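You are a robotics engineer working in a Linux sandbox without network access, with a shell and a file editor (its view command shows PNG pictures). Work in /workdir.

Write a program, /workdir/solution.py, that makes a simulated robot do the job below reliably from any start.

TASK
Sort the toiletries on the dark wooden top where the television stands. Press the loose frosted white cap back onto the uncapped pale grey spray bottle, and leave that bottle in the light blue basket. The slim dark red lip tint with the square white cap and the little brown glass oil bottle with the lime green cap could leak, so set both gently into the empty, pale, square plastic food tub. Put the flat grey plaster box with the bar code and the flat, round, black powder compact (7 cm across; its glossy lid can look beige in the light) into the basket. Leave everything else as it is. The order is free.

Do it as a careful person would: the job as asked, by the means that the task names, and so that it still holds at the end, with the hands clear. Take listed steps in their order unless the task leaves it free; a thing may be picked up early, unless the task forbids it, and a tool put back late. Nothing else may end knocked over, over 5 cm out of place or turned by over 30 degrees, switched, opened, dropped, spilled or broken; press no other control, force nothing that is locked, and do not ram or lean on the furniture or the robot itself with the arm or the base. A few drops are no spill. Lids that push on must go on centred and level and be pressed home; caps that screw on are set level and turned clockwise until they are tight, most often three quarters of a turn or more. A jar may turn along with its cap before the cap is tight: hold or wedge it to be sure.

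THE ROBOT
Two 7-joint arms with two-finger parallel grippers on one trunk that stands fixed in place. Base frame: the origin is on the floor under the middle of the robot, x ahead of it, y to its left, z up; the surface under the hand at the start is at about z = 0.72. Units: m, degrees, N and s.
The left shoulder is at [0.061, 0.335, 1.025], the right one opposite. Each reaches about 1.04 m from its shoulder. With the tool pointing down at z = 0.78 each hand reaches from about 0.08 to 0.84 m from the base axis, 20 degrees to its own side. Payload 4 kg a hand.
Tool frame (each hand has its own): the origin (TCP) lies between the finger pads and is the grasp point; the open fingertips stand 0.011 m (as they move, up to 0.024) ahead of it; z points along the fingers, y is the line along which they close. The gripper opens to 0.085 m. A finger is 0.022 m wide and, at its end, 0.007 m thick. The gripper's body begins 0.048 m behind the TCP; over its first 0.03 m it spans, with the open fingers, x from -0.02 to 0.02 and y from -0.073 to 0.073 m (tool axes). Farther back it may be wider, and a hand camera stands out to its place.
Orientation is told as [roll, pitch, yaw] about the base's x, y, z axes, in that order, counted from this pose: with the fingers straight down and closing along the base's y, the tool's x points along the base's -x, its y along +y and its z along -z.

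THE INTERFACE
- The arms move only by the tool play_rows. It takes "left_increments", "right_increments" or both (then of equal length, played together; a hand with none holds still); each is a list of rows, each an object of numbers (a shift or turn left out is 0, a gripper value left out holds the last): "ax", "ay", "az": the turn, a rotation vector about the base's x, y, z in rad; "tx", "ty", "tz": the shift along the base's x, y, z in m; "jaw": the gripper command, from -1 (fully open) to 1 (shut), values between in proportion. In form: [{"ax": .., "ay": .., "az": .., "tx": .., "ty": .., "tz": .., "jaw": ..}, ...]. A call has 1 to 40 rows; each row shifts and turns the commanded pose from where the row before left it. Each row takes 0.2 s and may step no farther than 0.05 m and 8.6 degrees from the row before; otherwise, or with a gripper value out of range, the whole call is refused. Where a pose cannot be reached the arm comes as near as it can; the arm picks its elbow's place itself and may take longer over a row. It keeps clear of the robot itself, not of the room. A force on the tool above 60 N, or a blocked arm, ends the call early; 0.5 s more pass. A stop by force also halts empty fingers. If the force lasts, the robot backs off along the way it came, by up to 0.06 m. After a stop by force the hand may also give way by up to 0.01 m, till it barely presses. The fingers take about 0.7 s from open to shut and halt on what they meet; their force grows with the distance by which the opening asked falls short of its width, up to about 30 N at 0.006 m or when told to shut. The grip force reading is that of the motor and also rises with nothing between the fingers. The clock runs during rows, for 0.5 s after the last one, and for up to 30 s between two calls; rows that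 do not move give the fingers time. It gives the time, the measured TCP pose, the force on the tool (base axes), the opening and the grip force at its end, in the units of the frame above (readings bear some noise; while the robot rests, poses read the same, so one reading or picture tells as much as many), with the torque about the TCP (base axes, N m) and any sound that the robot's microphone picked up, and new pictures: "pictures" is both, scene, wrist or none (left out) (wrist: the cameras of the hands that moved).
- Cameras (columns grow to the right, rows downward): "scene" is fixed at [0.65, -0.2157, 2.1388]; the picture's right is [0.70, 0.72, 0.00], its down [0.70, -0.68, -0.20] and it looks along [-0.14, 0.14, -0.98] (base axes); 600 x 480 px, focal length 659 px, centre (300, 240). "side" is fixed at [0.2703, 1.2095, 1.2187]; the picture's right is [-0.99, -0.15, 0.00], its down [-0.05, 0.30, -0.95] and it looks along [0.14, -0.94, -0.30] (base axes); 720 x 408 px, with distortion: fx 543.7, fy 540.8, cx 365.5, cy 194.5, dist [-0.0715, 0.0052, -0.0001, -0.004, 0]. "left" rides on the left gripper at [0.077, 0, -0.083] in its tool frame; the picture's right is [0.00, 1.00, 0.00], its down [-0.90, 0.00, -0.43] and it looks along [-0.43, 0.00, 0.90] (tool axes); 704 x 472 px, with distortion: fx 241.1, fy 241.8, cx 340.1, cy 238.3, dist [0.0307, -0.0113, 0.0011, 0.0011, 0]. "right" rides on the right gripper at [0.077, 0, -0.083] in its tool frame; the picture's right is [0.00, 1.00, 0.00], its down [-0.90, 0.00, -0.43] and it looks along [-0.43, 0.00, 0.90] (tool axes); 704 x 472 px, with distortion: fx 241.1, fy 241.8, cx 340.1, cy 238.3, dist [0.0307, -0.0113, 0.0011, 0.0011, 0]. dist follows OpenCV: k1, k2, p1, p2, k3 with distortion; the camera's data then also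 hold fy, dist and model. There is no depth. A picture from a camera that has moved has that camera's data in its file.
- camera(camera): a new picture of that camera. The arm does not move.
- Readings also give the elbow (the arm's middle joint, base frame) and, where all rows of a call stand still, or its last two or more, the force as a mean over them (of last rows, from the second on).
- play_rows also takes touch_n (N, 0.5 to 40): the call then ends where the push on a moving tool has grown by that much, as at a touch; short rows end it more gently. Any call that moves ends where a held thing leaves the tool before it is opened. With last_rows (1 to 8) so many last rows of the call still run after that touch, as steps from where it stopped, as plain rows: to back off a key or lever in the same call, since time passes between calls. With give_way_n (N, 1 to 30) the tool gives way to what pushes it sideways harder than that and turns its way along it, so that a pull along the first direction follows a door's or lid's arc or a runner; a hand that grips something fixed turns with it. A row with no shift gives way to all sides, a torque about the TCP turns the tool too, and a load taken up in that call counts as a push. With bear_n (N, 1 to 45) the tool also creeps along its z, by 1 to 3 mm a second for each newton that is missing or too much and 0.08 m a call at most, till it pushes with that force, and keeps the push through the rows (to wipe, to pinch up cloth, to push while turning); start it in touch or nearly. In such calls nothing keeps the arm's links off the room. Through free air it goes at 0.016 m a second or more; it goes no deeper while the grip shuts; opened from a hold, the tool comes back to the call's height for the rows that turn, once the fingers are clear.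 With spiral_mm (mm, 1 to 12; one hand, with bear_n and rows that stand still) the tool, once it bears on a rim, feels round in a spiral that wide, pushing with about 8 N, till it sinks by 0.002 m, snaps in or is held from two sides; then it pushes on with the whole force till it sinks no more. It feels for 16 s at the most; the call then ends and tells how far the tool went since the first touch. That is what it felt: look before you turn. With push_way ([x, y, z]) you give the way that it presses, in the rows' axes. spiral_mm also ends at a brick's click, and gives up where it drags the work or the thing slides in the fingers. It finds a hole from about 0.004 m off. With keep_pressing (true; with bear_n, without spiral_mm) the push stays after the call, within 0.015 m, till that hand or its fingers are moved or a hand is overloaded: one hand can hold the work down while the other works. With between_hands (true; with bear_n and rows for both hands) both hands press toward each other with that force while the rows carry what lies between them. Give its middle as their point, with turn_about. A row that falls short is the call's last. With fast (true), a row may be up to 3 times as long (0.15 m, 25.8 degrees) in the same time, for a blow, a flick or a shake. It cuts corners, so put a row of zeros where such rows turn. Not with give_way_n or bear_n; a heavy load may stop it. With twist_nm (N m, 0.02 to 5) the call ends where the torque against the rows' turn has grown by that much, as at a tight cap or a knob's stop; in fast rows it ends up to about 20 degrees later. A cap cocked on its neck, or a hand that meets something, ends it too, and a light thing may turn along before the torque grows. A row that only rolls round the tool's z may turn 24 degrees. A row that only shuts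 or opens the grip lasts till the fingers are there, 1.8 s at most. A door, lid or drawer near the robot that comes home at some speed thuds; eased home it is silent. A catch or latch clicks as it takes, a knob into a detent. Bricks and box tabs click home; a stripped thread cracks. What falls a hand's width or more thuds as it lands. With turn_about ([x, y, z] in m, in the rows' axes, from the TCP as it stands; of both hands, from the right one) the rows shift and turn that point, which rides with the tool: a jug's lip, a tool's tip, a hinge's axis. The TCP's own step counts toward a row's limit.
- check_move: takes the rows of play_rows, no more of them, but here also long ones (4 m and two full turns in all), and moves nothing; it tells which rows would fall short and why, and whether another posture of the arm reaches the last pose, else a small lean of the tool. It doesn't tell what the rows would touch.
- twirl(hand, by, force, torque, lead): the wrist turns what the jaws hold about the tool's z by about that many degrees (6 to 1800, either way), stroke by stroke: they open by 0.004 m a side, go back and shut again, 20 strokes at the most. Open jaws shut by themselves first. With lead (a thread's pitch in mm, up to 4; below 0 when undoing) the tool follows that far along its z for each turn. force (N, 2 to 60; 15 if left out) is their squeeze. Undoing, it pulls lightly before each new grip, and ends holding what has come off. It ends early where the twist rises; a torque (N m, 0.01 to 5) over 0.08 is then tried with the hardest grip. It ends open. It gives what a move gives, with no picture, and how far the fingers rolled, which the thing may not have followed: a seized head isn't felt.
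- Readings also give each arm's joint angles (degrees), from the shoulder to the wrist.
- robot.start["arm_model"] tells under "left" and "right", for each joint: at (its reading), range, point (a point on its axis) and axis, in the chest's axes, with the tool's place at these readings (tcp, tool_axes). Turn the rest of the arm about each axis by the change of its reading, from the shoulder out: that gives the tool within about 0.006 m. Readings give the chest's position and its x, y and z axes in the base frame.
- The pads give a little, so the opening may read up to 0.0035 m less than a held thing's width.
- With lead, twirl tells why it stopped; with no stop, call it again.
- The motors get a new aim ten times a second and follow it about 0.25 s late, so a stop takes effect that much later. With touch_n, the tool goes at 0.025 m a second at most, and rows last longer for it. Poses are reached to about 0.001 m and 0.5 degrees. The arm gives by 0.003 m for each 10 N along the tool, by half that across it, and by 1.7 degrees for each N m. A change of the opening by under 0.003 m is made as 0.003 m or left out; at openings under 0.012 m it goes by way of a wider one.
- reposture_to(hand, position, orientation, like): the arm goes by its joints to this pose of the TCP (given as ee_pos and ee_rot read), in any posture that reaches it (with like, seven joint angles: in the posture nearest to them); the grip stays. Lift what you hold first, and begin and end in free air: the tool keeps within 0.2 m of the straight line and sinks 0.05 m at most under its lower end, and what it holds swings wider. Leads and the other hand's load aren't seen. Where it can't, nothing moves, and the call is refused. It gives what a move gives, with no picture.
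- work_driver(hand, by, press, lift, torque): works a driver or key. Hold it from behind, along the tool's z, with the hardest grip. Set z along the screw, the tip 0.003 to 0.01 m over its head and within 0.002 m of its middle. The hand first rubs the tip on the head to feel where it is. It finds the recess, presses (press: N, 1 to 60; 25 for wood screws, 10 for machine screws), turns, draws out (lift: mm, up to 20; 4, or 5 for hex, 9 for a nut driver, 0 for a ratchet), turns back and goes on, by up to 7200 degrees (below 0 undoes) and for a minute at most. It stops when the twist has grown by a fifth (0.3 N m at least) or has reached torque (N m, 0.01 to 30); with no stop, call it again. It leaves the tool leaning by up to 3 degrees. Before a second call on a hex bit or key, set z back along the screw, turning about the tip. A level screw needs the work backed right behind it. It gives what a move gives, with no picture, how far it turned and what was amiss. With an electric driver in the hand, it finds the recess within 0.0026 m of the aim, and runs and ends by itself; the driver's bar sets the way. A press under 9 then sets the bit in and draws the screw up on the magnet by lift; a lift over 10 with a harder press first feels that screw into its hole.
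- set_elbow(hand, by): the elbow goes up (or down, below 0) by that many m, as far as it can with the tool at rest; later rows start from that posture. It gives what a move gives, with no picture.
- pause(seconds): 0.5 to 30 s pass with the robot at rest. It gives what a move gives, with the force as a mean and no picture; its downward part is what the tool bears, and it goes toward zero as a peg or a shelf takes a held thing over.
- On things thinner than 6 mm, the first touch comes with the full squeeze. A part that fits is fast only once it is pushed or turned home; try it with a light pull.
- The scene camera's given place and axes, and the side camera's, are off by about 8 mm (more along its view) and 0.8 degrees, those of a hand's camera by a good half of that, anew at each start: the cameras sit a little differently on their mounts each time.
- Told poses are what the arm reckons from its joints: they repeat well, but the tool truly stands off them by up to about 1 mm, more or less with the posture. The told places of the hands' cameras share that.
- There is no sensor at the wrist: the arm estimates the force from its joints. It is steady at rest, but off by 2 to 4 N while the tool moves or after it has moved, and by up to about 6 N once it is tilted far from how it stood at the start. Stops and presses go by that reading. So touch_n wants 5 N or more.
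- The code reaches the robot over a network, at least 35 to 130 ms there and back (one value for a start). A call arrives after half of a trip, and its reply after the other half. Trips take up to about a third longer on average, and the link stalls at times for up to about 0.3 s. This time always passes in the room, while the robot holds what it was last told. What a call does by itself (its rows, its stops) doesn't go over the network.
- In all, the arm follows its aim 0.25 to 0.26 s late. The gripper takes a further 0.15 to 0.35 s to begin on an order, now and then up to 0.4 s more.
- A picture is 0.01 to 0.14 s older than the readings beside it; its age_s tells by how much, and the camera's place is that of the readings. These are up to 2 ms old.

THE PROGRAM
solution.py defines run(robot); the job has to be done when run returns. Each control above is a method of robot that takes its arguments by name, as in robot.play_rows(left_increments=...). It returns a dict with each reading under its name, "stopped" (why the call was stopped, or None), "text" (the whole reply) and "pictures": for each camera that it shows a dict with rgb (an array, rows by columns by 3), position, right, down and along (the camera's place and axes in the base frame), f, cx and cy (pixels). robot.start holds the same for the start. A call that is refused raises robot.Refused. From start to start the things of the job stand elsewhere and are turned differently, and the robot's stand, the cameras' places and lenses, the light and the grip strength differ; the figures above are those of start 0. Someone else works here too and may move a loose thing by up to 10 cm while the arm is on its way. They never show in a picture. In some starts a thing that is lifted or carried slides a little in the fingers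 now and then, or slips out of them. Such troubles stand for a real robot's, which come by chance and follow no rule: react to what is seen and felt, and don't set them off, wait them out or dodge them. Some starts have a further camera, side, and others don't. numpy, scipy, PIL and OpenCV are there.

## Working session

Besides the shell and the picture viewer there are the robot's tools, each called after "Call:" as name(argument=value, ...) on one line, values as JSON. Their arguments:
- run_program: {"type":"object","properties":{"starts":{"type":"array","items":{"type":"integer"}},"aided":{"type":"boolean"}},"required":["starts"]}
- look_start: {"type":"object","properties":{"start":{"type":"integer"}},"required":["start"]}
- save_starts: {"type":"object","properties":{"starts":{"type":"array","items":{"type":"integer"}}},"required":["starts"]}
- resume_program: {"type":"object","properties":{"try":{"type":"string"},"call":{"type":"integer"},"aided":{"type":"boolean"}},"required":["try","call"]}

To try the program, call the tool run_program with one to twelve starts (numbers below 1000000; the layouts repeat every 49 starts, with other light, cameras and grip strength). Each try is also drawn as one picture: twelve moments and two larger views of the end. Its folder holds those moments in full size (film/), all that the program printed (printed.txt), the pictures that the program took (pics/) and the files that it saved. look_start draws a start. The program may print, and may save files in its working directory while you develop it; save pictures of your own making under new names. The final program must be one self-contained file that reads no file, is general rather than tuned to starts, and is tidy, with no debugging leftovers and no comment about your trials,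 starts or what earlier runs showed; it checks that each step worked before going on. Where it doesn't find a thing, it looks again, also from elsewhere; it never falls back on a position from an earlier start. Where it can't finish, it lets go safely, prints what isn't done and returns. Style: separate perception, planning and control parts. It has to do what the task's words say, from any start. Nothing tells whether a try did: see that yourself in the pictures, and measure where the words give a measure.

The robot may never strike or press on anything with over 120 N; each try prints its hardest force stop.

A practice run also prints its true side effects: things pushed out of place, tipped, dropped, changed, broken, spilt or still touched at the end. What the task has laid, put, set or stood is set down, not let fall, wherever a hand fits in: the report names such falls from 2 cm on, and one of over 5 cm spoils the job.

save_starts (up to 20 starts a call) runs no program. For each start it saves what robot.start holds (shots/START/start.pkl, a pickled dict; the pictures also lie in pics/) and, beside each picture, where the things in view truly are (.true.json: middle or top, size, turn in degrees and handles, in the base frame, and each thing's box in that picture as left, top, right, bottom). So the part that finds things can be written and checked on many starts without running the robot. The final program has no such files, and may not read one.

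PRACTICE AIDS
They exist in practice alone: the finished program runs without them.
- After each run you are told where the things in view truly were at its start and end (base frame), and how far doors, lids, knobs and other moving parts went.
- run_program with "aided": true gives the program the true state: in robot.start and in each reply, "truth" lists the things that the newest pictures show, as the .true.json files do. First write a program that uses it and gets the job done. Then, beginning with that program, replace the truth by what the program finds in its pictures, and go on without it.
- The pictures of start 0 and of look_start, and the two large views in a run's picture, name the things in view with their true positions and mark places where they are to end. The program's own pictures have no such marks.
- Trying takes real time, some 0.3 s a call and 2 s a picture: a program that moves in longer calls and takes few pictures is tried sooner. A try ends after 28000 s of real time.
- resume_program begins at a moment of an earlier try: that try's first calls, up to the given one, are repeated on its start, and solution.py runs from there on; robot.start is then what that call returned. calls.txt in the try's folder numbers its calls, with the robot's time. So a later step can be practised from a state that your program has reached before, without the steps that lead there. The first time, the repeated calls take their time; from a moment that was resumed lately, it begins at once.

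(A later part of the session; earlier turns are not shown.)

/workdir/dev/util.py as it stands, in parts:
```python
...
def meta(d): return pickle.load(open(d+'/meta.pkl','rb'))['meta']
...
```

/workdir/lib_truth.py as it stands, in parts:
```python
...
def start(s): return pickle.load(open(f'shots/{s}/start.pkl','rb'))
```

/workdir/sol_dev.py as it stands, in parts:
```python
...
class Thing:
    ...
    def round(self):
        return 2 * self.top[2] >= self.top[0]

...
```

```bash
cd /workdir && python - <<'EOF'
import sys; sys.path.insert(0,'.')
from dev.util import *
for s in (22,20):
  last={}
  print('start',s,start(s)['left_joint angles'],start(s)['right_joint angles'])
  for i,m in enumerate(meta('runs/017_start%d'%s)):
    q=np.round(m['joint angles']).astype(int)
    if m['side'] not in last or np.abs(q-last[m['side']]).max()>14: print(i+1,m['side'][0],np.round(m['ee_pos'],2).tolist(),q.tolist(),end=' ; ')
    last[m['side']]=q
  print()
EOF
```

```text
start 22 [126.2, -31.9, 74.0, 93.3, 30.7, 95.5, 128.3] [-3.9, 18.8, -40.7, 85.5, 12.4, 80.2, 142.7]
1 l [0.46, 0.08, 0.92] [160, -33, 124, 107, 16, 40, 41] ; 2 l [0.56, 0.05, 0.93] [172, -37, 135, 94, 21, 41, 20] ; 3 l [0.52, 0.1, 0.92] [175, -37, 122, 103, 60, 58, -89] ; 4 l [0.66, 0.12, 0.93] [174, -47, 152, 66, 1, 62, 67] ; 5 l [0.64, 0.21, 0.92] [152, -41, 139, 90, 2, 41, 58] ; 6 l [0.71, 0.18, 0.92] [175, -44, 149, 74, 31, 48, -22] ; 7 l [0.72, 0.3, 0.92] [164, -47, 172, 67, -26, 58, 82] ; 8 l [0.82, 0.27, 0.92] [175, -52, 175, 56, -15, 48, 40] ; 9 l [0.8, 0.36, 0.92] [161, -49, 162, 64, 0, 43, 30] ; 10 r [0.4, 0.0, 0.93] [43, 30, -22, 96, 37, 61, -112] ; 12 r [0.31, -0.08, 0.93] [43, 18, -24, 117, 35, 55, -119] ; 13 r [0.34, -0.16, 0.93] [29, 14, -17, 116, 20, 56, -118] ; 14 r [0.25, -0.15, 0.92] [51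, 15, -14, 120, 21, 63, -147] ; 15 r [0.28, -0.24, 0.93] [33, 6, -3, 126, 12, 56, -134] ; 16 r [0.45, -0.15, 0.83] [21, 33, -6, 108, 5, 40, -109] ; 20 r [0.45, -0.11, 0.92] [-2, 34, -48, 96, 28, 62, 5] ; 21 l [0.42, 0.33, 1.02] [142, -10, 140, 102, 6, 70, -4] ; 22 r [0.14, -0.1, 1.03] [-2, -14, -55, 116, -12, 72, 21] ; 23 l [0.76, 0.12, 0.87] [173, -64, 141, 48, 15, 63, 55] ; 27 l [0.74, 0.27, 0.86] [175, -60, 138, 62, 64, 71, -93] ; 31 l [0.57, 0.1, 0.9] [175, -47, 136, 76, 26, 66, 70] ; 35 l [0.77, 0.3, 0.9] [170, -61, 140, 40, 38, 79, -25] ; 39 l [0.89, 0.2, 0.8] [175, -85, 96, 28, 88, 68, -15] ; 41 l [0.89, 0.27, 0.92] [175, -72, 128, 19, 48, 72, 1] ; 42 l [0.82, 0.2, 0.91] [173, -58, 140, 52, 41, 56, -17] ; 43 l [0.95, 0.25, 0.8] [169, -80, 132, 34, 42, 40, 9] ; 47 l [0.57, 0.02, 0.87] [175, -69, 127, 53, 12, 82, 101] ; 51 r [0.29, -0.17, 0.81] [5, 38, -31, 118, 13, 47, -38] ; 55 r [0.57, 0.01, 0.88] [36, 51, -15, 63, 34, 73, 72] ; 57 l [0.41, 0.39, 1.03] [136, -10, 145, 102, 6, 70, -3] ; 
start 20 [-1.8, 15.7, -33.8, 86.5, 8.8, 80.5, 147.6] [-0.3, 21.3, -40.9, 81.7, 13.9, 82.1, 139.4]
1 l [0.6, 0.06, 0.92] [5, 38, -17, 87, -20, 41, 66] ; 2 l [0.68, 0.04, 0.93] [25, 44, 5, 68, -13, 49, 25] ; 3 l [0.66, 0.1, 0.93] [40, 38, 26, 81, -12, 43, -15] ; 4 l [0.79, 0.1, 0.92] [8, 53, -5, 52, -18, 53, 48] ; 5 l [0.76, 0.21, 0.92] [0, 46, -5, 68, -20, 44, 49] ; 6 l [0.86, 0.17, 0.92] [16, 59, 16, 42, -16, 52, 5] ; 7 l [0.86, 0.27, 0.92] [-10, 56, -18, 54, -8, 40, 40] ; 8 l [0.92, 0.26, 0.92] [3, 62, 0, 38, -6, 44, 10] ; 10 l [0.94, 0.33, 0.92] [-11, 65, -16, 39, -10, 37, 35] ; 11 r [0.55, -0.0, 0.92] [52, 47, 7, 66, 25, 73, -106] ; 12 r [0.56, -0.1, 0.93] [37, 34, 2, 87, 23, 56, -87] ; 13 r [0.44, -0.09, 0.92] [43, 21, -2, 109, 29, 44, -85] ; 15 r [0.37, -0.16, 0.93] [49, 17,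 2, 116, 27, 53, -114] ; 16 r [0.39, -0.25, 0.93] [30, 12, 6, 118, 15, 49, -94] ; 17 r [0.31, -0.23, 0.93] [50, 14, 12, 121, 16, 60, -138] ; 18 l [0.58, -0.15, 0.83] [49, 63, 1, 44, 15, 68, -74] ; 22 l [0.58, -0.01, 0.92] [15, 41, -28, 78, 18, 50, 6] ; 
```

```bash
cd /workdir && ls && wc -l src/* && cat src/a_common.py && cat build.py dev/ed.py
```

```text
build.py
dev
lib_truth.py
pics
runs
shots
sol_dev.py
solution.py
src
start0
  247 src/a_common.py
  481 src/b_perception.py
  446 src/c_planning.py
  127 src/d_control.py
  268 src/e_job.py
 1569 total
"""Sort the toiletries on the television's top.

Parts, in this order:
  models      what the hand and the things of the job look like
  perception  pictures -> the top's edge, camera mounts, heights, poses of things
  planning    poses and paths that are within reach and keep clear of the room
  control     the two arms
  the job     the steps, each with its check
"""
from contextlib import suppress
from copy import copy
from dataclasses import dataclass, replace
from functools import lru_cache
from itertools import combinations, product
from typing import Callable

import cv2
import numpy as np
from scipy import ndimage
from scipy.optimize import least_squares
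from scipy.spatial import cKDTree
from scipy.spatial.transform import Rotation

TOP = 0.72
HANDS = ("left", "right")
UP = np.array([0.0, 0.0, 1.0])


class Trouble(Exception):
    """A step did not go as planned; it may be tried again."""


class OutOfReach(Trouble):
    """A move cannot be made; nothing has happened."""


def other_side(side):
    return "right" if side == "left" else "left"


def unit(v):
    return v / np.maximum(np.linalg.norm(v, axis=-1, keepdims=True), 1e-12)


def way(degrees):
    """The level unit vector with this azimuth."""
    a = np.radians(degrees)
    return np.stack([np.cos(a), np.sin(a), np.zeros_like(a)], -1)


def azimuth(v):
    return np.degrees(np.arctan2(v[..., 1], v[..., 0]))


def about_z(degrees):
    return Rotation.from_euler("z", degrees, degrees=True).as_matrix()


def signed_angle(a, b, axis):
    return np.degrees(np.arctan2(np.sum(np.cross(a, b) * axis, -1), np.sum(a * b, -1)))


def at_height(point, z):
    return np.array([point[0], point[1], z])


def level_distance(a, b):
    return float(np.linalg.norm(a[:2] - b[:2]))


def ramp(x, zero, one):
    """0 at `zero`, 1 at `one`, linear in between."""
    return np.clip((x - zero) / (one - zero), 0.0, 1.0)


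@dataclass(frozen=True)
class Pose:
    """A place `p` and axes `R` (as columns); both may hold many along leading dimensions."""
    p: np.ndarray
    R: np.ndarray

    def __getitem__(self, index):
        return Pose(self.p[index], self.R[index])

    def __matmul__(self, inner):
        return Pose(self.p + (self.R @ inner.p[..., None])[..., 0], self.R @ inner.R)

    def inverse(self):
        back = np.swapaxes(self.R, -1, -2)
        return Pose(-(back @ self.p[..., None])[..., 0], back)

    def apply(self, points):
        return self.p[..., None, :] + points @ np.swapaxes(self.R, -1, -2)

    def shifted(self, by):
        return Pose(self.p + by, self.R)

    @property
    def yaw(self):
        return azimuth(self.R[..., 0])

    @staticmethod
    def stack(poses):
        return Pose(np.array([a.p for a in poses]), np.array([a.R for a in poses]))


# ======================================================================================
# Models
# ======================================================================================

FULL_OPENING = 0.085
OPEN_PADS = (0.011, 0.0426, 0.0096)     # x, y and z of the inner corner that the fully open pads show
FINGERS_DOWN = np.diag([-1.0, 1.0, -1.0])
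CAMERA_PITCH = 25.5
CAMERA_MOUNT = Pose(np.array([0.077, 0.0, -0.083]),
                    Rotation.from_euler("zy", [90, -CAMERA_PITCH], degrees=True).as_matrix())


def fingertip(opening):
    """How far the fingertips stand ahead of the TCP."""
    return float(np.interp(opening, [0.0, 0.02, 0.039, 0.047, 0.068, 0.085],
                           [0.024, 0.024, 0.0225, 0.021, 0.0167, 0.011]))


def hand_links(opening):
    """The fingers and the palm in the tool frame: (half width in x, corners in y and z)."""
    y, z = opening / 2, fingertip(opening)
    knuckle = (y + 0.033, z - 0.046)
    driver = (0.066 + 0.09 * opening, -0.088 + 0.1 * (FULL_OPENING - opening))
    finger = [
        (0.011, [(y, z), (y + 0.007, z), (y + 0.012, z - 0.038), (y, z - 0.038)]),
        (0.0135, [(y + 0.008, z - 0.025), knuckle, (y + 0.004, z - 0.052)]),
        (0.0135, [knuckle, (y + 0.018, z - 0.058), (driver[0] - 0.02, driver[1] - 0.008), driver]),
        (0.0195, [(y + 0.002, z - 0.044), (y + 0.016, z - 0.046), (0.022, -0.088), (0.006, -0.082)]),
    ]
    other = [(half, [(-a, b) for a, b in corners]) for half, corners in finger]
    palm = (0.02, [(-0.018, -0.05), (0.018, -0.05), (0.04, -0.08), (-0.04, -0.08)])
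    return finger + other + [palm]


@lru_cache(None)
def outline(length, width, corner, gap):
    """Points about `gap` apart round a rectangle with rounded corners, and their outward normals."""
    a, b = length / 2 - corner, width / 2 - corner
    points, normals = [], []
    for k, (centre, run) in enumerate([((a, b), b), ((-a, b), a), ((-a, -b), b), ((a, -b), a)]):
        centre, n = np.array([*centre, 0.0]), round(2 * run / gap)
        for i in range(n):
            points.append(centre + corner * way(90.0 * k) - way(90.0 * k + 90) * 2 * run * (i + 0.5) / n)
            normals.append(way(90.0 * k))
        n = round(corner * np.pi / 2 / gap)
        for i in range(n):
            normals.append(way(90.0 * (k + (i + 0.5) / n)))
            points.append(centre + corner * normals[-1])
    return np.array(points), np.array(normals)


@dataclass(frozen=True)
class Colours:
    """How the top of a thing looks, in logarithms of the pixel values."""
    red: float          # red less green
    blue: float         # blue less green
    light: float        # brightness less that of the picture's bright parts
    contrast: float     # brightness less that just outside its outline
    spread: float       # from its dark parts to its bright ones
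    motley: float       # how far its hues differ from one another


@dataclass(frozen=True)
class Thing:
    """A thing as it stands; its frame lies in the middle of its foot, x along its length."""
    name: str
    top: tuple                          # length, width and corner radius of its top face
    height: float
    looks: Callable[[Colours], float]   # 0 to 1: how well these colours fit
    rim: float = 0.0                    # for an open container, the width of its rim
    girth: float = 0.0                  # its diameter, where that exceeds the top's
    shoulder: float = 0.0               # the height at which that girth shows as an edge from above
    grips: tuple = ()                   # how high above its foot the pads may end, best first
    play: float = 0.008                 # room on either side between it and the open pads
    squeeze: float = 0.008              # by how much the opening asked falls short of its width

    @property
    def round(self):
        return 2 * self.top[2] >= self.top[0]

    @property
    def symmetry(self):
        return 90 if self.top[0] == self.top[1] else 180

    @property
    def footprint(self):
        return (self.girth, self.girth, self.girth / 2) if self.girth else self.top

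    def edges(self, gap):
        """Points on its outline as seen from above, in its own frame, and their normals."""
        insets = [0.0, self.rim] if self.rim > 0.004 else [0.0]
        rings = [self.ring(inset, gap) for inset in insets]
        if self.shoulder:
            points, normals = outline(*self.footprint, gap)
            rings.append((points + self.shoulder * UP, normals))
        return np.vstack([r[0] for r in rings]), np.vstack([r[1] for r in rings])

    def ring(self, inset, gap):
        length, width, corner = self.top
        points, normals = outline(length - 2 * inset, width - 2 * inset, max(corner - inset, 0.0), gap)
        return points + self.height * UP, normals


def pale_blue(c):
    return ramp(c.blue - c.red, 0.03, 0.12) * ramp(c.blue - c.red, 0.9, 0.6) * ramp(c.light, -0.9, -0.5)


def neutral(c):
    return ramp(abs(c.red) + abs(c.blue), 0.45, 0.28)


def plain_white(c):
    return neutral(c) * ramp(c.light, -0.9, -0.4) * ramp(c.spread, 0.5, 0.25) * ramp(c.contrast, 0.0, 0.2)


def lime(c):
    return ramp(c.blue, -0.25, -0.45) * ramp(c.red, -0.5, -0.3) * ramp(c.red, 0.15, 0.05)


def printed_grey(c):
    return neutral(c) * ramp(c.spread, 0.12, 0.25) * ramp(c.light, -1.3, -0.9) * ramp(c.motley, 0.3, 0.15)


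def glossy_black(c):
    return ramp(abs(c.red) + abs(c.blue), 0.6, 0.35) * (1 - 0.25 * ramp(c.light, -0.6, -0.2))


BASKET = Thing("basket", (0.2275, 0.1675, 0.056), 0.108, pale_blue, rim=0.0065)
TUB = Thing("tub", (0.092, 0.092, 0.02), 0.05, lambda c: neutral(c) * ramp(c.light, -1.0, -0.6), rim=0.003)
BOTTLE = Thing("spray bottle", (0.0205, 0.0205, 0.01025), 0.1325, plain_white, girth=0.0382, shoulder=0.102)
CAP = Thing("cap", (0.0385, 0.0385, 0.01925), 0.036, plain_white, grips=(0.0175,), squeeze=0.0055)
TINT = Thing("lip tint", (0.0175, 0.0175, 0.001), 0.101, plain_white, grips=(0.074, 0.08, 0.086), play=0.005)
OIL = Thing("oil bottle", (0.015, 0.015, 0.0075), 0.074, lime, girth=0.021, grips=(0.03, 0.038), squeeze=0.011)
PLASTERS = Thing("plaster box", (0.06, 0.047, 0.0), 0.0185, printed_grey, grips=(0.004, 0.007, 0.01),
                 play=0.006, squeeze=0.004)
COMPACT = Thing("powder compact", (0.0675, 0.0675, 0.03375), 0.017, glossy_black, grips=(0.003, 0.005, 0.007))
THINGS = (BASKET, TUB, BOTTLE, CAP, TINT, OIL, PLASTERS, COMPACT)

FLOOR = 0.003           # thickness of the containers' floors
WALL_SLOPE = 0.16       # how far their walls draw in per metre of depth
CAP_SEAT = 0.102        # height above the bottle's foot of the cap's rim when it is on
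import glob,sys
parts=sorted(glob.glob('src/[a-e]_*.py'))+sys.argv[2:]
open(sys.argv[1] if len(sys.argv)>1 else 'solution.py','w').write(''.join(open(p).read() for p in parts))
def sub(f,a,b,n=1):
    s=open(f).read(); assert s.count(a)>=1,(f,a); open(f,'w').write(s.replace(a,b) if n==0 else s.replace(a,b,n))
def between(f,a,b,new):
    s=open(f).read(); i=s.index(a); j=s.index(b,i) if b else len(s); open(f,'w').write(s[:i]+new+s[j:])
A,B,C,D,J=['src/'+n+'.py' for n in ('a_common','b_perception','c_planning','d_control','e_job')]
```

```bash
cd /workdir && cat src/b_perception.py
```

```text
# ======================================================================================
# Perception: pictures
# ======================================================================================

@dataclass(frozen=True)
class Grid:
    """A level patch of square cells; rows run along the frame's x, columns along its y."""
    frame: Pose
    shape: tuple
    cell: float

    @staticmethod
    def around(point, radius, cell):
        n = 2 * round(radius / cell) + 1
        corner = at_height(point[:2] - (n // 2) * cell, 0.0)
        return Grid(Pose(corner, np.eye(3)), (n, n), cell)

    def place(self, row, column, z):
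        local = np.stack(np.broadcast_arrays(row * self.cell, column * self.cell, z), -1)
        return self.frame.p + local @ self.frame.R.T

    def places(self, z):
        return self.place(*np.indices(self.shape), z)

    def index(self, points):
        return ((points - self.frame.p) @ self.frame.R)[..., :2] / self.cell


class View:
    """An undistorted picture, the pose of its camera, and which pixels show the room.

    A hand's camera is placed by the pose of its tool, so that the two agree with each other.
    """

    def __init__(self, camera, picture, tool=None, opening=None):
        self.camera, self.tool, self.opening = camera, tool, opening
        raw = np.ascontiguousarray(picture["rgb"], np.uint8)
        self.size = raw.shape[1::-1]
        self.K = np.array([[picture["f"], 0, picture["cx"]],
                           [0, picture.get("fy", picture["f"]), picture["cy"]], [0, 0, 1.0]])
        maps = cv2.initUndistortRectifyMap(self.K, np.array(picture.get("dist", [0] * 5), float),
                                           None, self.K, self.size, cv2.CV_32FC1)
        self.rgb = cv2.remap(raw, *maps, cv2.INTER_CUBIC)
        covered = cv2.remap(np.ones(raw.shape[:2], np.uint8), *maps, cv2.INTER_NEAREST)
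        self.covered = cv2.erode(covered, np.ones((5, 5)), borderValue=0)
        self.smooth = cv2.GaussianBlur(self.rgb.astype(np.float32), (0, 0), 0.7)
        self.soft = np.log(self.smooth + 20)
        self.white = float(np.percentile(self.soft[::4, ::4].mean(2), 90))
        axes = np.column_stack([picture[k] for k in ("right", "down", "along")])
        self.told = Pose(np.array(picture["position"], float), Rotation.from_matrix(axes).as_matrix())
        if tool is not None:
            self.told = tool @ CAMERA_MOUNT
        self.remount(None)

    def remount(self, error):
        """Take the camera to sit off its told pose by `error` (None where that is not known)."""
        self.pose = self.told if error is None else self.told @ error
        self.mask = self.covered.copy()
        if self.tool is not None:
            for half, corners in hand_links(self.opening):
                link = np.array([(x, *c) for x in (-half, half) for c in corners])
                self.hide(self.tool.apply(link), 18 if error is None else 4)

    def hide(self, points, margin):
        """Mask the outline of these points, widened by so many pixels."""
        hull = cv2.convexHull(np.clip(self.project(points), -5000, 5000).astype(np.int32))
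        cv2.fillConvexPoly(self.mask, hull, 0)
        cv2.polylines(self.mask, [hull], True, 0, 2 * margin)

    def project(self, points):
        q = (points - self.pose.p) @ self.pose.R @ self.K.T
        return np.where(q[..., 2:] > 1e-3, q[..., :2] / np.maximum(q[..., 2:], 1e-3), -1e4)

    def sample(self, image, points, mode=cv2.INTER_LINEAR):
        pixels = self.project(points).astype(np.float32).reshape(-1, points.shape[-2], 2)
        return cv2.remap(image, pixels, None, mode).reshape(points.shape[:-1] + image.shape[2:])

    def shows(self, points):
        return self.sample(self.mask, points, cv2.INTER_NEAREST) > 0

    def pixel_size(self, points):
        return ((points - self.pose.p) @ self.pose.R[:, 2]) / self.K[0, 0]

    def flatten(self, grid, z):
        """The picture as seen on the level plane at height z, and which cells it shows."""
        origin = grid.place(0, 0, z)
        steps = [grid.place(0, 1, z) - origin, grid.place(1, 0, z) - origin, origin - self.pose.p]
        H = self.K @ self.pose.R.T @ np.column_stack(steps)
        size, inverse = grid.shape[::-1], cv2.WARP_INVERSE_MAP
        image = cv2.warpPerspective(self.soft, H, size, flags=inverse | cv2.INTER_LINEAR)
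        shown = cv2.warpPerspective(self.mask, H, size, flags=inverse | cv2.INTER_NEAREST)
        rows, columns = np.ogrid[:grid.shape[0], :grid.shape[1]]
        ahead = H[2, 0] * columns + H[2, 1] * rows + H[2, 2] > 0.02
        return image, (cv2.erode(shown, np.ones((3, 3))) > 0) & ahead


def gradients(image):
    """Change per cell along the rows' and the columns' index."""
    return (cv2.Sobel(image, cv2.CV_32F, 0, 1, scale=1 / 8), cv2.Sobel(image, cv2.CV_32F, 1, 0, scale=1 / 8))


def find_front_edge(views):
    """A frame on the straight edge where the bright floor gives way to the dark top.

    Its x points from the edge into the top, its y along the edge.
    """
    grid = Grid.around(np.array([0.45, 0.0]), 0.9, 0.005)
    places = grid.places(TOP)
    angles, bin_width, bins = np.arange(-80.0, 80.0, 0.5), 0.01, 100
    votes = np.zeros((len(angles), bins))
    for view in views:
        image, shown = view.flatten(grid, TOP)
        white = np.percentile(view.soft[..., 0], 90)
        bright = ramp(image[..., 0] - white, -0.7, -0.35).astype(np.float32)
        darker = -np.stack(gradients(cv2.GaussianBlur(bright, (0, 0), 1.0)), -1)
        strength = np.linalg.norm(darker, axis=-1)
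        wide = cv2.blur(bright, (17, 17))
        ok = shown & (strength > 0.08) & (wide > 0.25) & (wide < 0.75)
        spots, toward, weight = places[ok], azimuth(darker[ok]), strength[ok]
        for row, angle in enumerate(angles):
            near = np.abs(toward - angle) < 6
            votes[row] += np.histogram(spots[near] @ way(angle), bins, (0, bins * bin_width),
                                       weights=weight[near])[0]
    votes = ndimage.gaussian_filter(votes, (1.5, 0.8))
    votes[:, :10] = 0
    row, column = np.unravel_index(votes.argmax(), votes.shape)
    return Pose(way(angles[row]) * (column + 0.5) * bin_width, about_z(angles[row]))


def find_blue_patch(views, edge):
    """How far along the edge the largest light blue patch lies."""
    grid = Grid(edge.shifted(-edge.R[:, 1]), (20, 200), 0.01)
    evidence = np.zeros(grid.shape[1])
    for view in views:
        image, shown = view.flatten(grid, TOP + 0.07)
        red, green, blue = np.moveaxis(image, -1, 0)
        bright = ramp(blue - np.percentile(view.soft[..., 2], 90), -1.0, -0.5)
        evidence += (shown * bright * ramp(blue - red, 0.1, 0.3) * ramp(green - red, 0.05, 0.15)).sum(0)
    return ndimage.gaussian_filter1d(evidence, 8).argmax() * grid.cell - 1.0


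# ======================================================================================
# Perception: how a hand's camera really sits
# ======================================================================================

def landmarks(view):
    """Rays (camera frame) and descriptors of the picture's distinct spots."""
    grey = (255 * (cv2.cvtColor(view.rgb, cv2.COLOR_RGB2GRAY) / 255.0) ** 0.7).astype(np.uint8)
    spots, codes = cv2.SIFT_create(1500, contrastThreshold=0.015).detectAndCompute(grey, view.mask)
    if len(spots) < 2:
        return np.zeros((0, 3)), np.zeros((0, 128), np.float32)
    pixels = np.array([(s.pt[0] - 0.25, s.pt[1] - 0.25, 1.0) for s in spots])
    return unit(pixels @ np.linalg.inv(view.K).T), np.sqrt(codes / codes.sum(1, keepdims=True))


def match(codes_a, codes_b):
    """Indices of the descriptors that clearly belong together."""
    likeness = codes_a @ codes_b.T
    rows, best = np.arange(len(likeness)), likeness.argmax(1)
    second = np.partition(likeness, -2, axis=1)[:, -2]
    ok = (1 - likeness[rows, best] < 0.56 * (1 - second)) & (likeness.argmax(0)[best] == rows)
    return rows[ok], best[ok]


def fingertip_edges():
    """Points on the silhouette of the fully open pads (tool frame), the edges' ways and normals."""
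    half, gap, tip = OPEN_PADS
    rows = []
    for s in (-1, 1):
        rows += [((half, s * (gap + y), tip), (0, 1, 0), (0, 0, 1)) for y in np.linspace(0.002, 0.005, 8)]
        rows += [((x, s * gap, tip), (1, 0, 0), (0, -s, 0)) for x in np.linspace(-0.005, 0.008, 10)]
        rows += [((-half, s * gap, tip - z), (0, 0, 1), (0, -s, 0)) for z in np.linspace(0.004, 0.018, 10)]
    return np.moveaxis(np.array(rows), 1, 0)


def fingertip_rays(views):
    """Rays (camera frame) to the points of fingertip_edges, from pictures with open fingers."""
    tips, ways, normals = fingertip_edges()
    backlit = copy(views[0])
    backlit.smooth = np.percentile([view.smooth for view in views], 85, axis=0).astype(np.float32)
    backlit.pose, grey = CAMERA_MOUNT, np.log(backlit.smooth.mean(2) + 20)
    across, along = np.arange(-0.018, 0.0181, 0.001), np.arange(-0.024, 0.0241, 0.002)
    shifts = np.array(list(product(across, across, along))) @ CAMERA_MOUNT.R.T

    def contrast(part):
        beside, within = (backlit.sample(grey, tips + 0.0008 * s * normals - part[:, None]) for s in (1, -1))
        return np.clip(beside - within, -0.3, 0.3).mean(1)

    backlit.pose = CAMERA_MOUNT.shifted(shifts[np.concatenate([contrast(p) for p in np.array_split(shifts, 8)]).argmax()])
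    _, shift, _ = trace_edges(backlit, tips, normals, ways, 0.001)
    return unit(backlit.pose.inverse().apply(tips + shift[:, None] * normals))


def find_mount_error(views):
    """How the camera sits off its told pose, from pictures with open fingers; None if unsure.

    The rays to each spot of the room have to meet, and the fingertips have to show where they are.
    """
    marks = [landmarks(view) for view in views]
    pairs = []
    for a, b in combinations(range(len(views)), 2):
        apart = np.linalg.norm(views[a].told.p - views[b].told.p)
        if 0.03 < apart < 0.25 and len(marks[a][0]) and len(marks[b][0]):
            i, j = match(marks[a][1], marks[b][1])
            pairs.append((views[a].told, views[b].told, marks[a][0][i], marks[b][0][j]))
    if len(views) < 4 or sum(len(pair[2]) for pair in pairs) < 200:
        return None
    focal, tip_rays = views[0].K[0, 0], fingertip_rays(views)
    tips, tip_ways, _ = fingertip_edges()

    def error_of(x):
        return Pose(x[:3], Rotation.from_rotvec(x[3:]).as_matrix())

    def room_misses(x):
        error, pixels = error_of(x), []
        for told_a, told_b, rays_a, rays_b in pairs:
            a, b = told_a @ error, told_b @ error
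            rays_a, rays_b = rays_a @ a.R.T, rays_b @ b.R.T
            plane_a, plane_b = np.cross(a.p - b.p, rays_a), np.cross(a.p - b.p, rays_b)
            pixels.append(focal * np.sum(plane_a * rays_b, 1) / np.sqrt(np.sum(plane_a ** 2 + plane_b ** 2, 1)))
        return np.concatenate(pixels)

    def tip_misses(x):
        camera = CAMERA_MOUNT @ error_of(x)
        return focal * np.sum(unit(np.cross(tips - camera.p, tip_ways)) * (tip_rays @ camera.R.T), 1)

    x = least_squares(lambda x: np.r_[tip_misses(x), 1000 * x[3:]], np.zeros(6), x_scale=1e-3).x
    plausible = np.abs(room_misses(x)) < 12
    for spread in (2.0, 1.0, 0.4):
        x = least_squares(lambda x: np.r_[room_misses(x)[plausible], np.tile(tip_misses(x), 10)], x,
                          loss="cauchy", f_scale=spread, x_scale=1e-3).x
    agree = max(np.median(np.abs(room_misses(x))), np.median(np.abs(tip_misses(x)))) < 1.0
    return error_of(x) if agree else None


# ======================================================================================
# Perception: things
# ======================================================================================

@dataclass(frozen=True)
class Sighting:
    pose: Pose
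    support: float      # the share of its visible outline that the pictures bear out
    likeness: float     # how well its colours fit

    @property
    def score(self):
        return self.support * self.likeness


def edge_field(views, grid, z):
    """Edge directions (as doubled angles) on a plane, averaged: only what lies in it adds up."""
    field_sum, weights = np.zeros(grid.shape, np.complex64), np.zeros(grid.shape, np.float32)
    places = grid.places(z).astype(np.float32)
    for view in views:
        image, shown = view.flatten(grid, z)
        if shown.any():
            gx, gy = gradients(image)
            xx, yy, xy = (cv2.transform(a, np.full((1, 3), 1 / 3)) for a in (gx * gx, gy * gy, gx * gy))
            offset = places - view.pose.p.astype(np.float32)
            weight = shown / np.einsum("ijk,ijk->ij", offset, offset) ** 2
            field_sum += (xx - yy + 2j * xy) * (weight / (xx + yy + 0.04 ** 2))
            weights += weight
    return field_sum / np.maximum(weights, 1e-6)


def outline_peaks(thing, field, grid, z, count, within):
    """The poses at which the thing's outline best follows the edges of a field."""
    points, normals = (a[thing.edges(grid.cell)[0][:, 2] == thing.height] for a in thing.edges(grid.cell))
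    radius = np.hypot(*thing.top[:2]) / 2
    half = int(radius / grid.cell) + 3
    turns = 1 if thing.round else int(np.ceil(np.radians(thing.symmetry) * radius / (1.5 * grid.cell)))
    yaws = np.arange(turns) * thing.symmetry / turns
    parts = [cv2.GaussianBlur(part, (0, 0), 0.6) for part in (field.real.copy(), field.imag.copy())]
    best, best_yaw = np.zeros(grid.shape, np.float32), np.zeros(grid.shape)
    for yaw in yaws:
        cells = np.round((points @ about_z(yaw).T)[:, :2] / grid.cell).astype(int) + half
        kernel = np.zeros((2 * half + 1,) * 2, complex)
        np.add.at(kernel, tuple(cells.T), np.exp(2j * np.radians(azimuth(normals) + yaw)) / len(points))
        response = sum(cv2.filter2D(part, -1, k.astype(np.float32), borderType=cv2.BORDER_CONSTANT)
                       for part, k in zip(parts, (kernel.real, kernel.imag)))
        best_yaw[response > best] = yaw
        best = np.maximum(best, response)
    rows, columns = np.nonzero((best == cv2.dilate(best, np.ones((7, 7)))) & (best > 0.12) & within)
    order = np.argsort(-best[rows, columns])[:count]
    return [(best[r, c], Pose(grid.place(r, c, z - thing.height), grid.frame.R @ about_z(best_yaw[r, c])))
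            for r, c in zip(rows[order], columns[order])]


def colours_at(thing, pose, views):
    """The colours of the thing's top if it stood at this pose; None if no picture shows it."""
    short = thing.top[1]
    insets = [thing.rim / 2] if thing.rim else np.array([0.14, 0.24, 0.34, 0.44]) * short
    inside = pose.apply(np.vstack([thing.ring(float(inset), short / 12)[0] for inset in insets]))
    outside = pose.apply(thing.ring(-0.004, short / 12)[0])
    rows = []
    for view in sorted(views, key=lambda v: np.linalg.norm(v.pose.p - pose.p))[:8]:
        shown, shown_outside = view.shows(inside), view.shows(outside)
        if shown.mean() > 0.3 and shown_outside.mean() > 0.2:
            colours = view.sample(view.soft, inside)[shown]
            red, green, blue = np.median(colours, 0)
            dark, light, bright = np.percentile(colours.mean(1), [10, 50, 90])
            around = np.median(view.sample(view.soft, outside)[shown_outside].mean(1))
            hues = colours[:, [0, 2]] - colours[:, [1]] - (red - green, blue - green)
            rows.append((red - green, blue - green, light - view.white, light - around, bright - dark,
                         np.percentile(np.abs(hues).sum(1), 85)))
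    return Colours(*np.median(rows, 0)) if rows else None


def trace_edges(view, points, normals, ways, reach):
    """For points of an outline: whether the view shows them, how far along the normal an edge
    lies, and how sharp that edge is (little where it runs across the outline's way)."""
    size = view.pixel_size(points)
    offsets = np.linspace(-1, 1, 21) * (reach + 1.5 * size)[:, None]
    lines = points[:, None] + offsets[..., None] * normals[:, None]
    colours = view.sample(view.smooth, lines)
    gap = offsets[:, 1] - offsets[:, 0]
    slope = np.linalg.norm(colours[:, 2:] - colours[:, :-2], axis=-1) * (size / (2 * gap))[:, None]
    inner = slope[:, 1:-1]
    peaks = inner * (inner >= slope[:, :-2]) * (inner > slope[:, 2:])
    at = (peaks * np.exp(-0.5 * (offsets[:, 2:-2] / reach) ** 2)).argmax(1)
    rows = np.arange(len(at))
    before, peak, after = slope[rows, at], slope[rows, at + 1], slope[rows, at + 2]
    between = np.clip(0.5 * (after - before) / np.maximum(2 * peak - before - after, 1e-6), -1, 1)
    aside = view.sample(view.smooth, lines[rows, at + 2, None] + (ways * size[:, None])[:, None] * [[-1], [1]])
    crossing = np.linalg.norm(aside[:, 1] - aside[:, 0], axis=-1) / 2
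    level = np.linalg.norm(colours[rows, at + 2], axis=-1) + 35
    shown = view.shows(lines[:, ::10]).all(1)
    return shown, offsets[rows, at + 2] + gap * between, (peaks[rows, at] - 2.5 * crossing) / level


def fit_outline(thing, pose, views, free="xy", reach=0.003):
    """Move the pose till the thing's outline lies on the pictures' edges; also gives the support.

    `free` names what may change besides the turn about its axis: x, y, z and t for the tilt.
    """
    local, local_normals = thing.edges(min(thing.top[1] / 14, 0.004))
    views = sorted(views, key=lambda v: np.linalg.norm(v.pose.p - pose.p))[:8]
    stiffness = np.array([1e-6 if c in free else 1e6 for c in "xyztt"] + [1e6 if thing.round else 1e-9, 0.05])
    support = 0.0
    for window in (reach, reach / 2, 0.001, 0.001):
        points, normals, axis = pose.apply(local), local_normals @ pose.R.T, pose.R[:, 2]
        centre = pose.p + thing.height * axis
        rows, shifts, weights, sizes, votes = [], [], [], [], []
        for view in views:
            shown, shift, step = trace_edges(view, points, normals, np.cross(axis, normals), window)
            rays = unit(points - view.pose.p)
            lever = normals - axis * (np.sum(rays * normals, 1) / (rays @ axis))[:, None]
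            jacobian = np.column_stack([lever @ pose.R, np.cross(points - centre, lever) @ pose.R, np.ones(len(rays))])
            rows.append(jacobian[shown])
            shifts.append(shift[shown])
            weights.append(ramp(step, 0.005, 0.025)[shown])
            sizes.append(view.pixel_size(points)[shown])
            votes.append(np.full(shown.sum(), shown.mean()))
        rows, shifts, weights, sizes, votes = map(np.concatenate, (rows, shifts, weights, sizes, votes))
        if len(rows) < 0.3 * len(local):
            return pose, 0.0
        x, tolerance = np.zeros(7), 0.0003 + 0.5 * sizes
        for widen in (4, 2, 1, 1):
            agree = 1 / (1 + ((shifts - rows @ x) / (widen * tolerance)) ** 2)
            weight = weights * agree * (0.001 / tolerance) ** 2
            weight /= max(weight.sum(), 1e-9)
            x = np.linalg.solve(rows.T * weight @ rows + np.diag(stiffness), rows.T * weight @ shifts)
        near = np.abs(shifts - rows @ np.r_[x[:6], np.clip(x[6], -0.0008, 0.0008)]) < 1.3 * tolerance
        support = float(np.average(weights * near, weights=votes / sizes ** 2))
        turned = pose.R @ Rotation.from_rotvec(x[3:6]).as_matrix()
        pose = Pose(centre + pose.R @ x[:3] - thing.height * turned[:, 2], turned)
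    return pose, support


def views_of(point, views):
    """The views by the camera that came nearest to the point: one camera agrees best with itself."""
    nearest = sorted(views, key=lambda view: np.linalg.norm(view.pose.p - point))[:5]
    camera = max(HANDS, key=lambda side: sum(view.camera == side for view in nearest))
    return [view for view in views if view.camera == camera]


def examine(thing, pose, views, free="xy", reach=0.003):
    """What the pictures say of a thing that is thought to stand at about this pose."""
    pose, support = fit_outline(thing, pose, views, free, reach)
    colours = colours_at(thing, pose, views)
    return Sighting(pose, support, float(thing.looks(colours)) if colours else 0.0)


def sightings(thing, views, grid, foot, within=True):
    """Places on a grid where the pictures show this thing with its foot at that height, best first."""
    z = foot + thing.height
    rated = []
    for strength, pose in outline_peaks(thing, edge_field(views, grid, z), grid, z, 12, within):
        colours = colours_at(thing, pose, views)
        if colours:
            rated.append((strength * thing.looks(colours), pose))
    found = [examine(thing, pose, views_of(pose.p, views), "xyz")
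             for merit, pose in sorted(rated, key=lambda r: -r[0])[:3] if merit > 0.02]
    return sorted((s for s in found if abs(s.pose.p[2] - foot) < 0.006), key=lambda s: -s.score)


# ======================================================================================
# Perception: heights
# ======================================================================================

def stereo_points(a, b):
    """Points of the room from two pictures taken side by side from above."""
    focal, width, height = a.K[0, 0], 680, 520
    base = np.linalg.norm(b.pose.p - a.pose.p)
    right = (b.pose.p - a.pose.p) / base
    along = unit(right * right[2] - UP)
    axes = np.column_stack([right, np.cross(along, right), along])
    above = (a.pose.p[2] + b.pose.p[2]) / 2 - TOP
    least = int(0.85 * focal * base / (above + 0.1))
    span = 16 * int(np.clip((focal * base / max(above - 0.16, 0.04) - least) // 16 + 1, 3, 10))
    images, masks, centres = [], [], [width / 2 + 80 - least / 2, width / 2 + 80 + least / 2]
    for view, centre in zip((a, b), centres):
        K = np.array([[focal, 0, centre], [0, focal, height / 2], [0, 0, 1]])
        H = K @ axes.T @ view.pose.R @ np.linalg.inv(view.K)
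        images.append(cv2.warpPerspective((255 * (view.smooth / 255) ** 0.6).astype(np.uint8), H, (width, height)))
        masks.append(cv2.warpPerspective(view.mask, H, (width, height), flags=cv2.INTER_NEAREST) > 0)
    matcher = cv2.StereoSGBM_create(0, span, 5, P1=600, P2=2400, disp12MaxDiff=1, preFilterCap=31,
                                    uniquenessRatio=12, speckleWindowSize=40, speckleRange=1,
                                    mode=cv2.STEREO_SGBM_MODE_HH)
    disparity = matcher.compute(*images) / 16
    texture = cv2.blur(np.abs(gradients(cv2.cvtColor(images[0], cv2.COLOR_RGB2GRAY))[1]), (3, 3))
    rows, columns = np.nonzero((disparity > 0) & masks[0] & (texture > 1.5))
    disparity = disparity[rows, columns]
    partners = np.maximum(np.round(columns - disparity).astype(int), 0)
    differs = np.abs(images[0][rows, columns].astype(int) - images[1][rows, partners]).max(1)
    rays = np.column_stack([(columns - centres[0]) / focal, (rows - height / 2) / focal, np.ones(len(rows))])
    points = a.pose.p + rays @ axes.T * (focal * base / (disparity + least))[:, None]
    return points[masks[1][rows, partners] & (differs < 45)]


def find_relief(views, grid):
    """For each cell, the greatest height that several pairs of pictures agree on (else the top's)."""
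    shape, lowest = (*grid.shape, 64), TOP - 4 * grid.cell
    votes, hit = np.zeros(shape, np.uint8), np.zeros(shape, bool)
    for a, b in combinations(views, 2):
        apart = b.pose.p - a.pose.p
        if a.camera == b.camera and 0.03 < np.linalg.norm(apart) < 0.16 and abs(unit(apart)[2]) < 0.55:
            points = stereo_points(a, b)
            cells = np.round(np.column_stack([grid.index(points), (points[:, 2] - lowest) / grid.cell])).astype(int)
            seen = np.zeros(shape, bool)
            seen[tuple(cells[((cells >= 0) & (cells < shape)).all(1)].T)] = True
            hit |= seen
            votes += ndimage.maximum_filter(seen, (2, 2, 3))
    solid = hit & (votes >= 3)
    parts, _ = ndimage.label(ndimage.maximum_filter(solid, 2))
    solid &= np.bincount(parts[solid], minlength=parts.max() + 1)[parts] >= 20
    return np.maximum(lowest + grid.cell * (solid * np.arange(shape[2])).max(2), TOP)


def find_wall(views, grid):
    """For each column of the grid, the first row that is taken by the television; None if unseen.

    The television is the space above the top that looks black from everywhere. Beside it, the
    hands may go a little deeper.
    """
    black, seen = np.zeros(grid.shape), np.zeros(grid.shape)
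    front = slice(round(0.06 / grid.cell), round(0.21 / grid.cell))
    for view in views:
        on_top, shown = view.flatten(grid, TOP)
        if shown[front].any():
            wood = np.exp(np.percentile(on_top.max(2)[front][shown[front]], 30)) - 20
            image, shown = view.flatten(grid, TOP + 0.08)
            black += shown & (np.exp(image.max(2)) - 20 < 0.6 * wood)
            seen += shown
    depth = round(0.045 / grid.cell)
    is_black = (black > 0.8 * seen).astype(np.uint8)
    thick = cv2.morphologyEx(is_black, cv2.MORPH_OPEN, np.ones((depth | 1, 5)), borderValue=0)
    parts, count = ndimage.label(thick)
    if not count:
        return None
    screen = parts == np.bincount(parts[parts > 0]).argmax()
    face = int(np.median(screen.argmax(0)[screen.any(0)]))
    behind = slice(face + depth // 2, face + 2 * depth)
    taken = black[behind].sum(0) >= 0.6 * seen[behind].sum(0)
    taken = ndimage.minimum_filter1d(ndimage.maximum_filter1d(taken, 2 * depth + 1), 2 * depth + 1)
    runs, _ = ndimage.label(taken)
    beside = ~np.isin(runs, runs[screen.any(0) & taken])
    return face + beside * round(0.06 / grid.cell) - round(0.006 / grid.cell)
```

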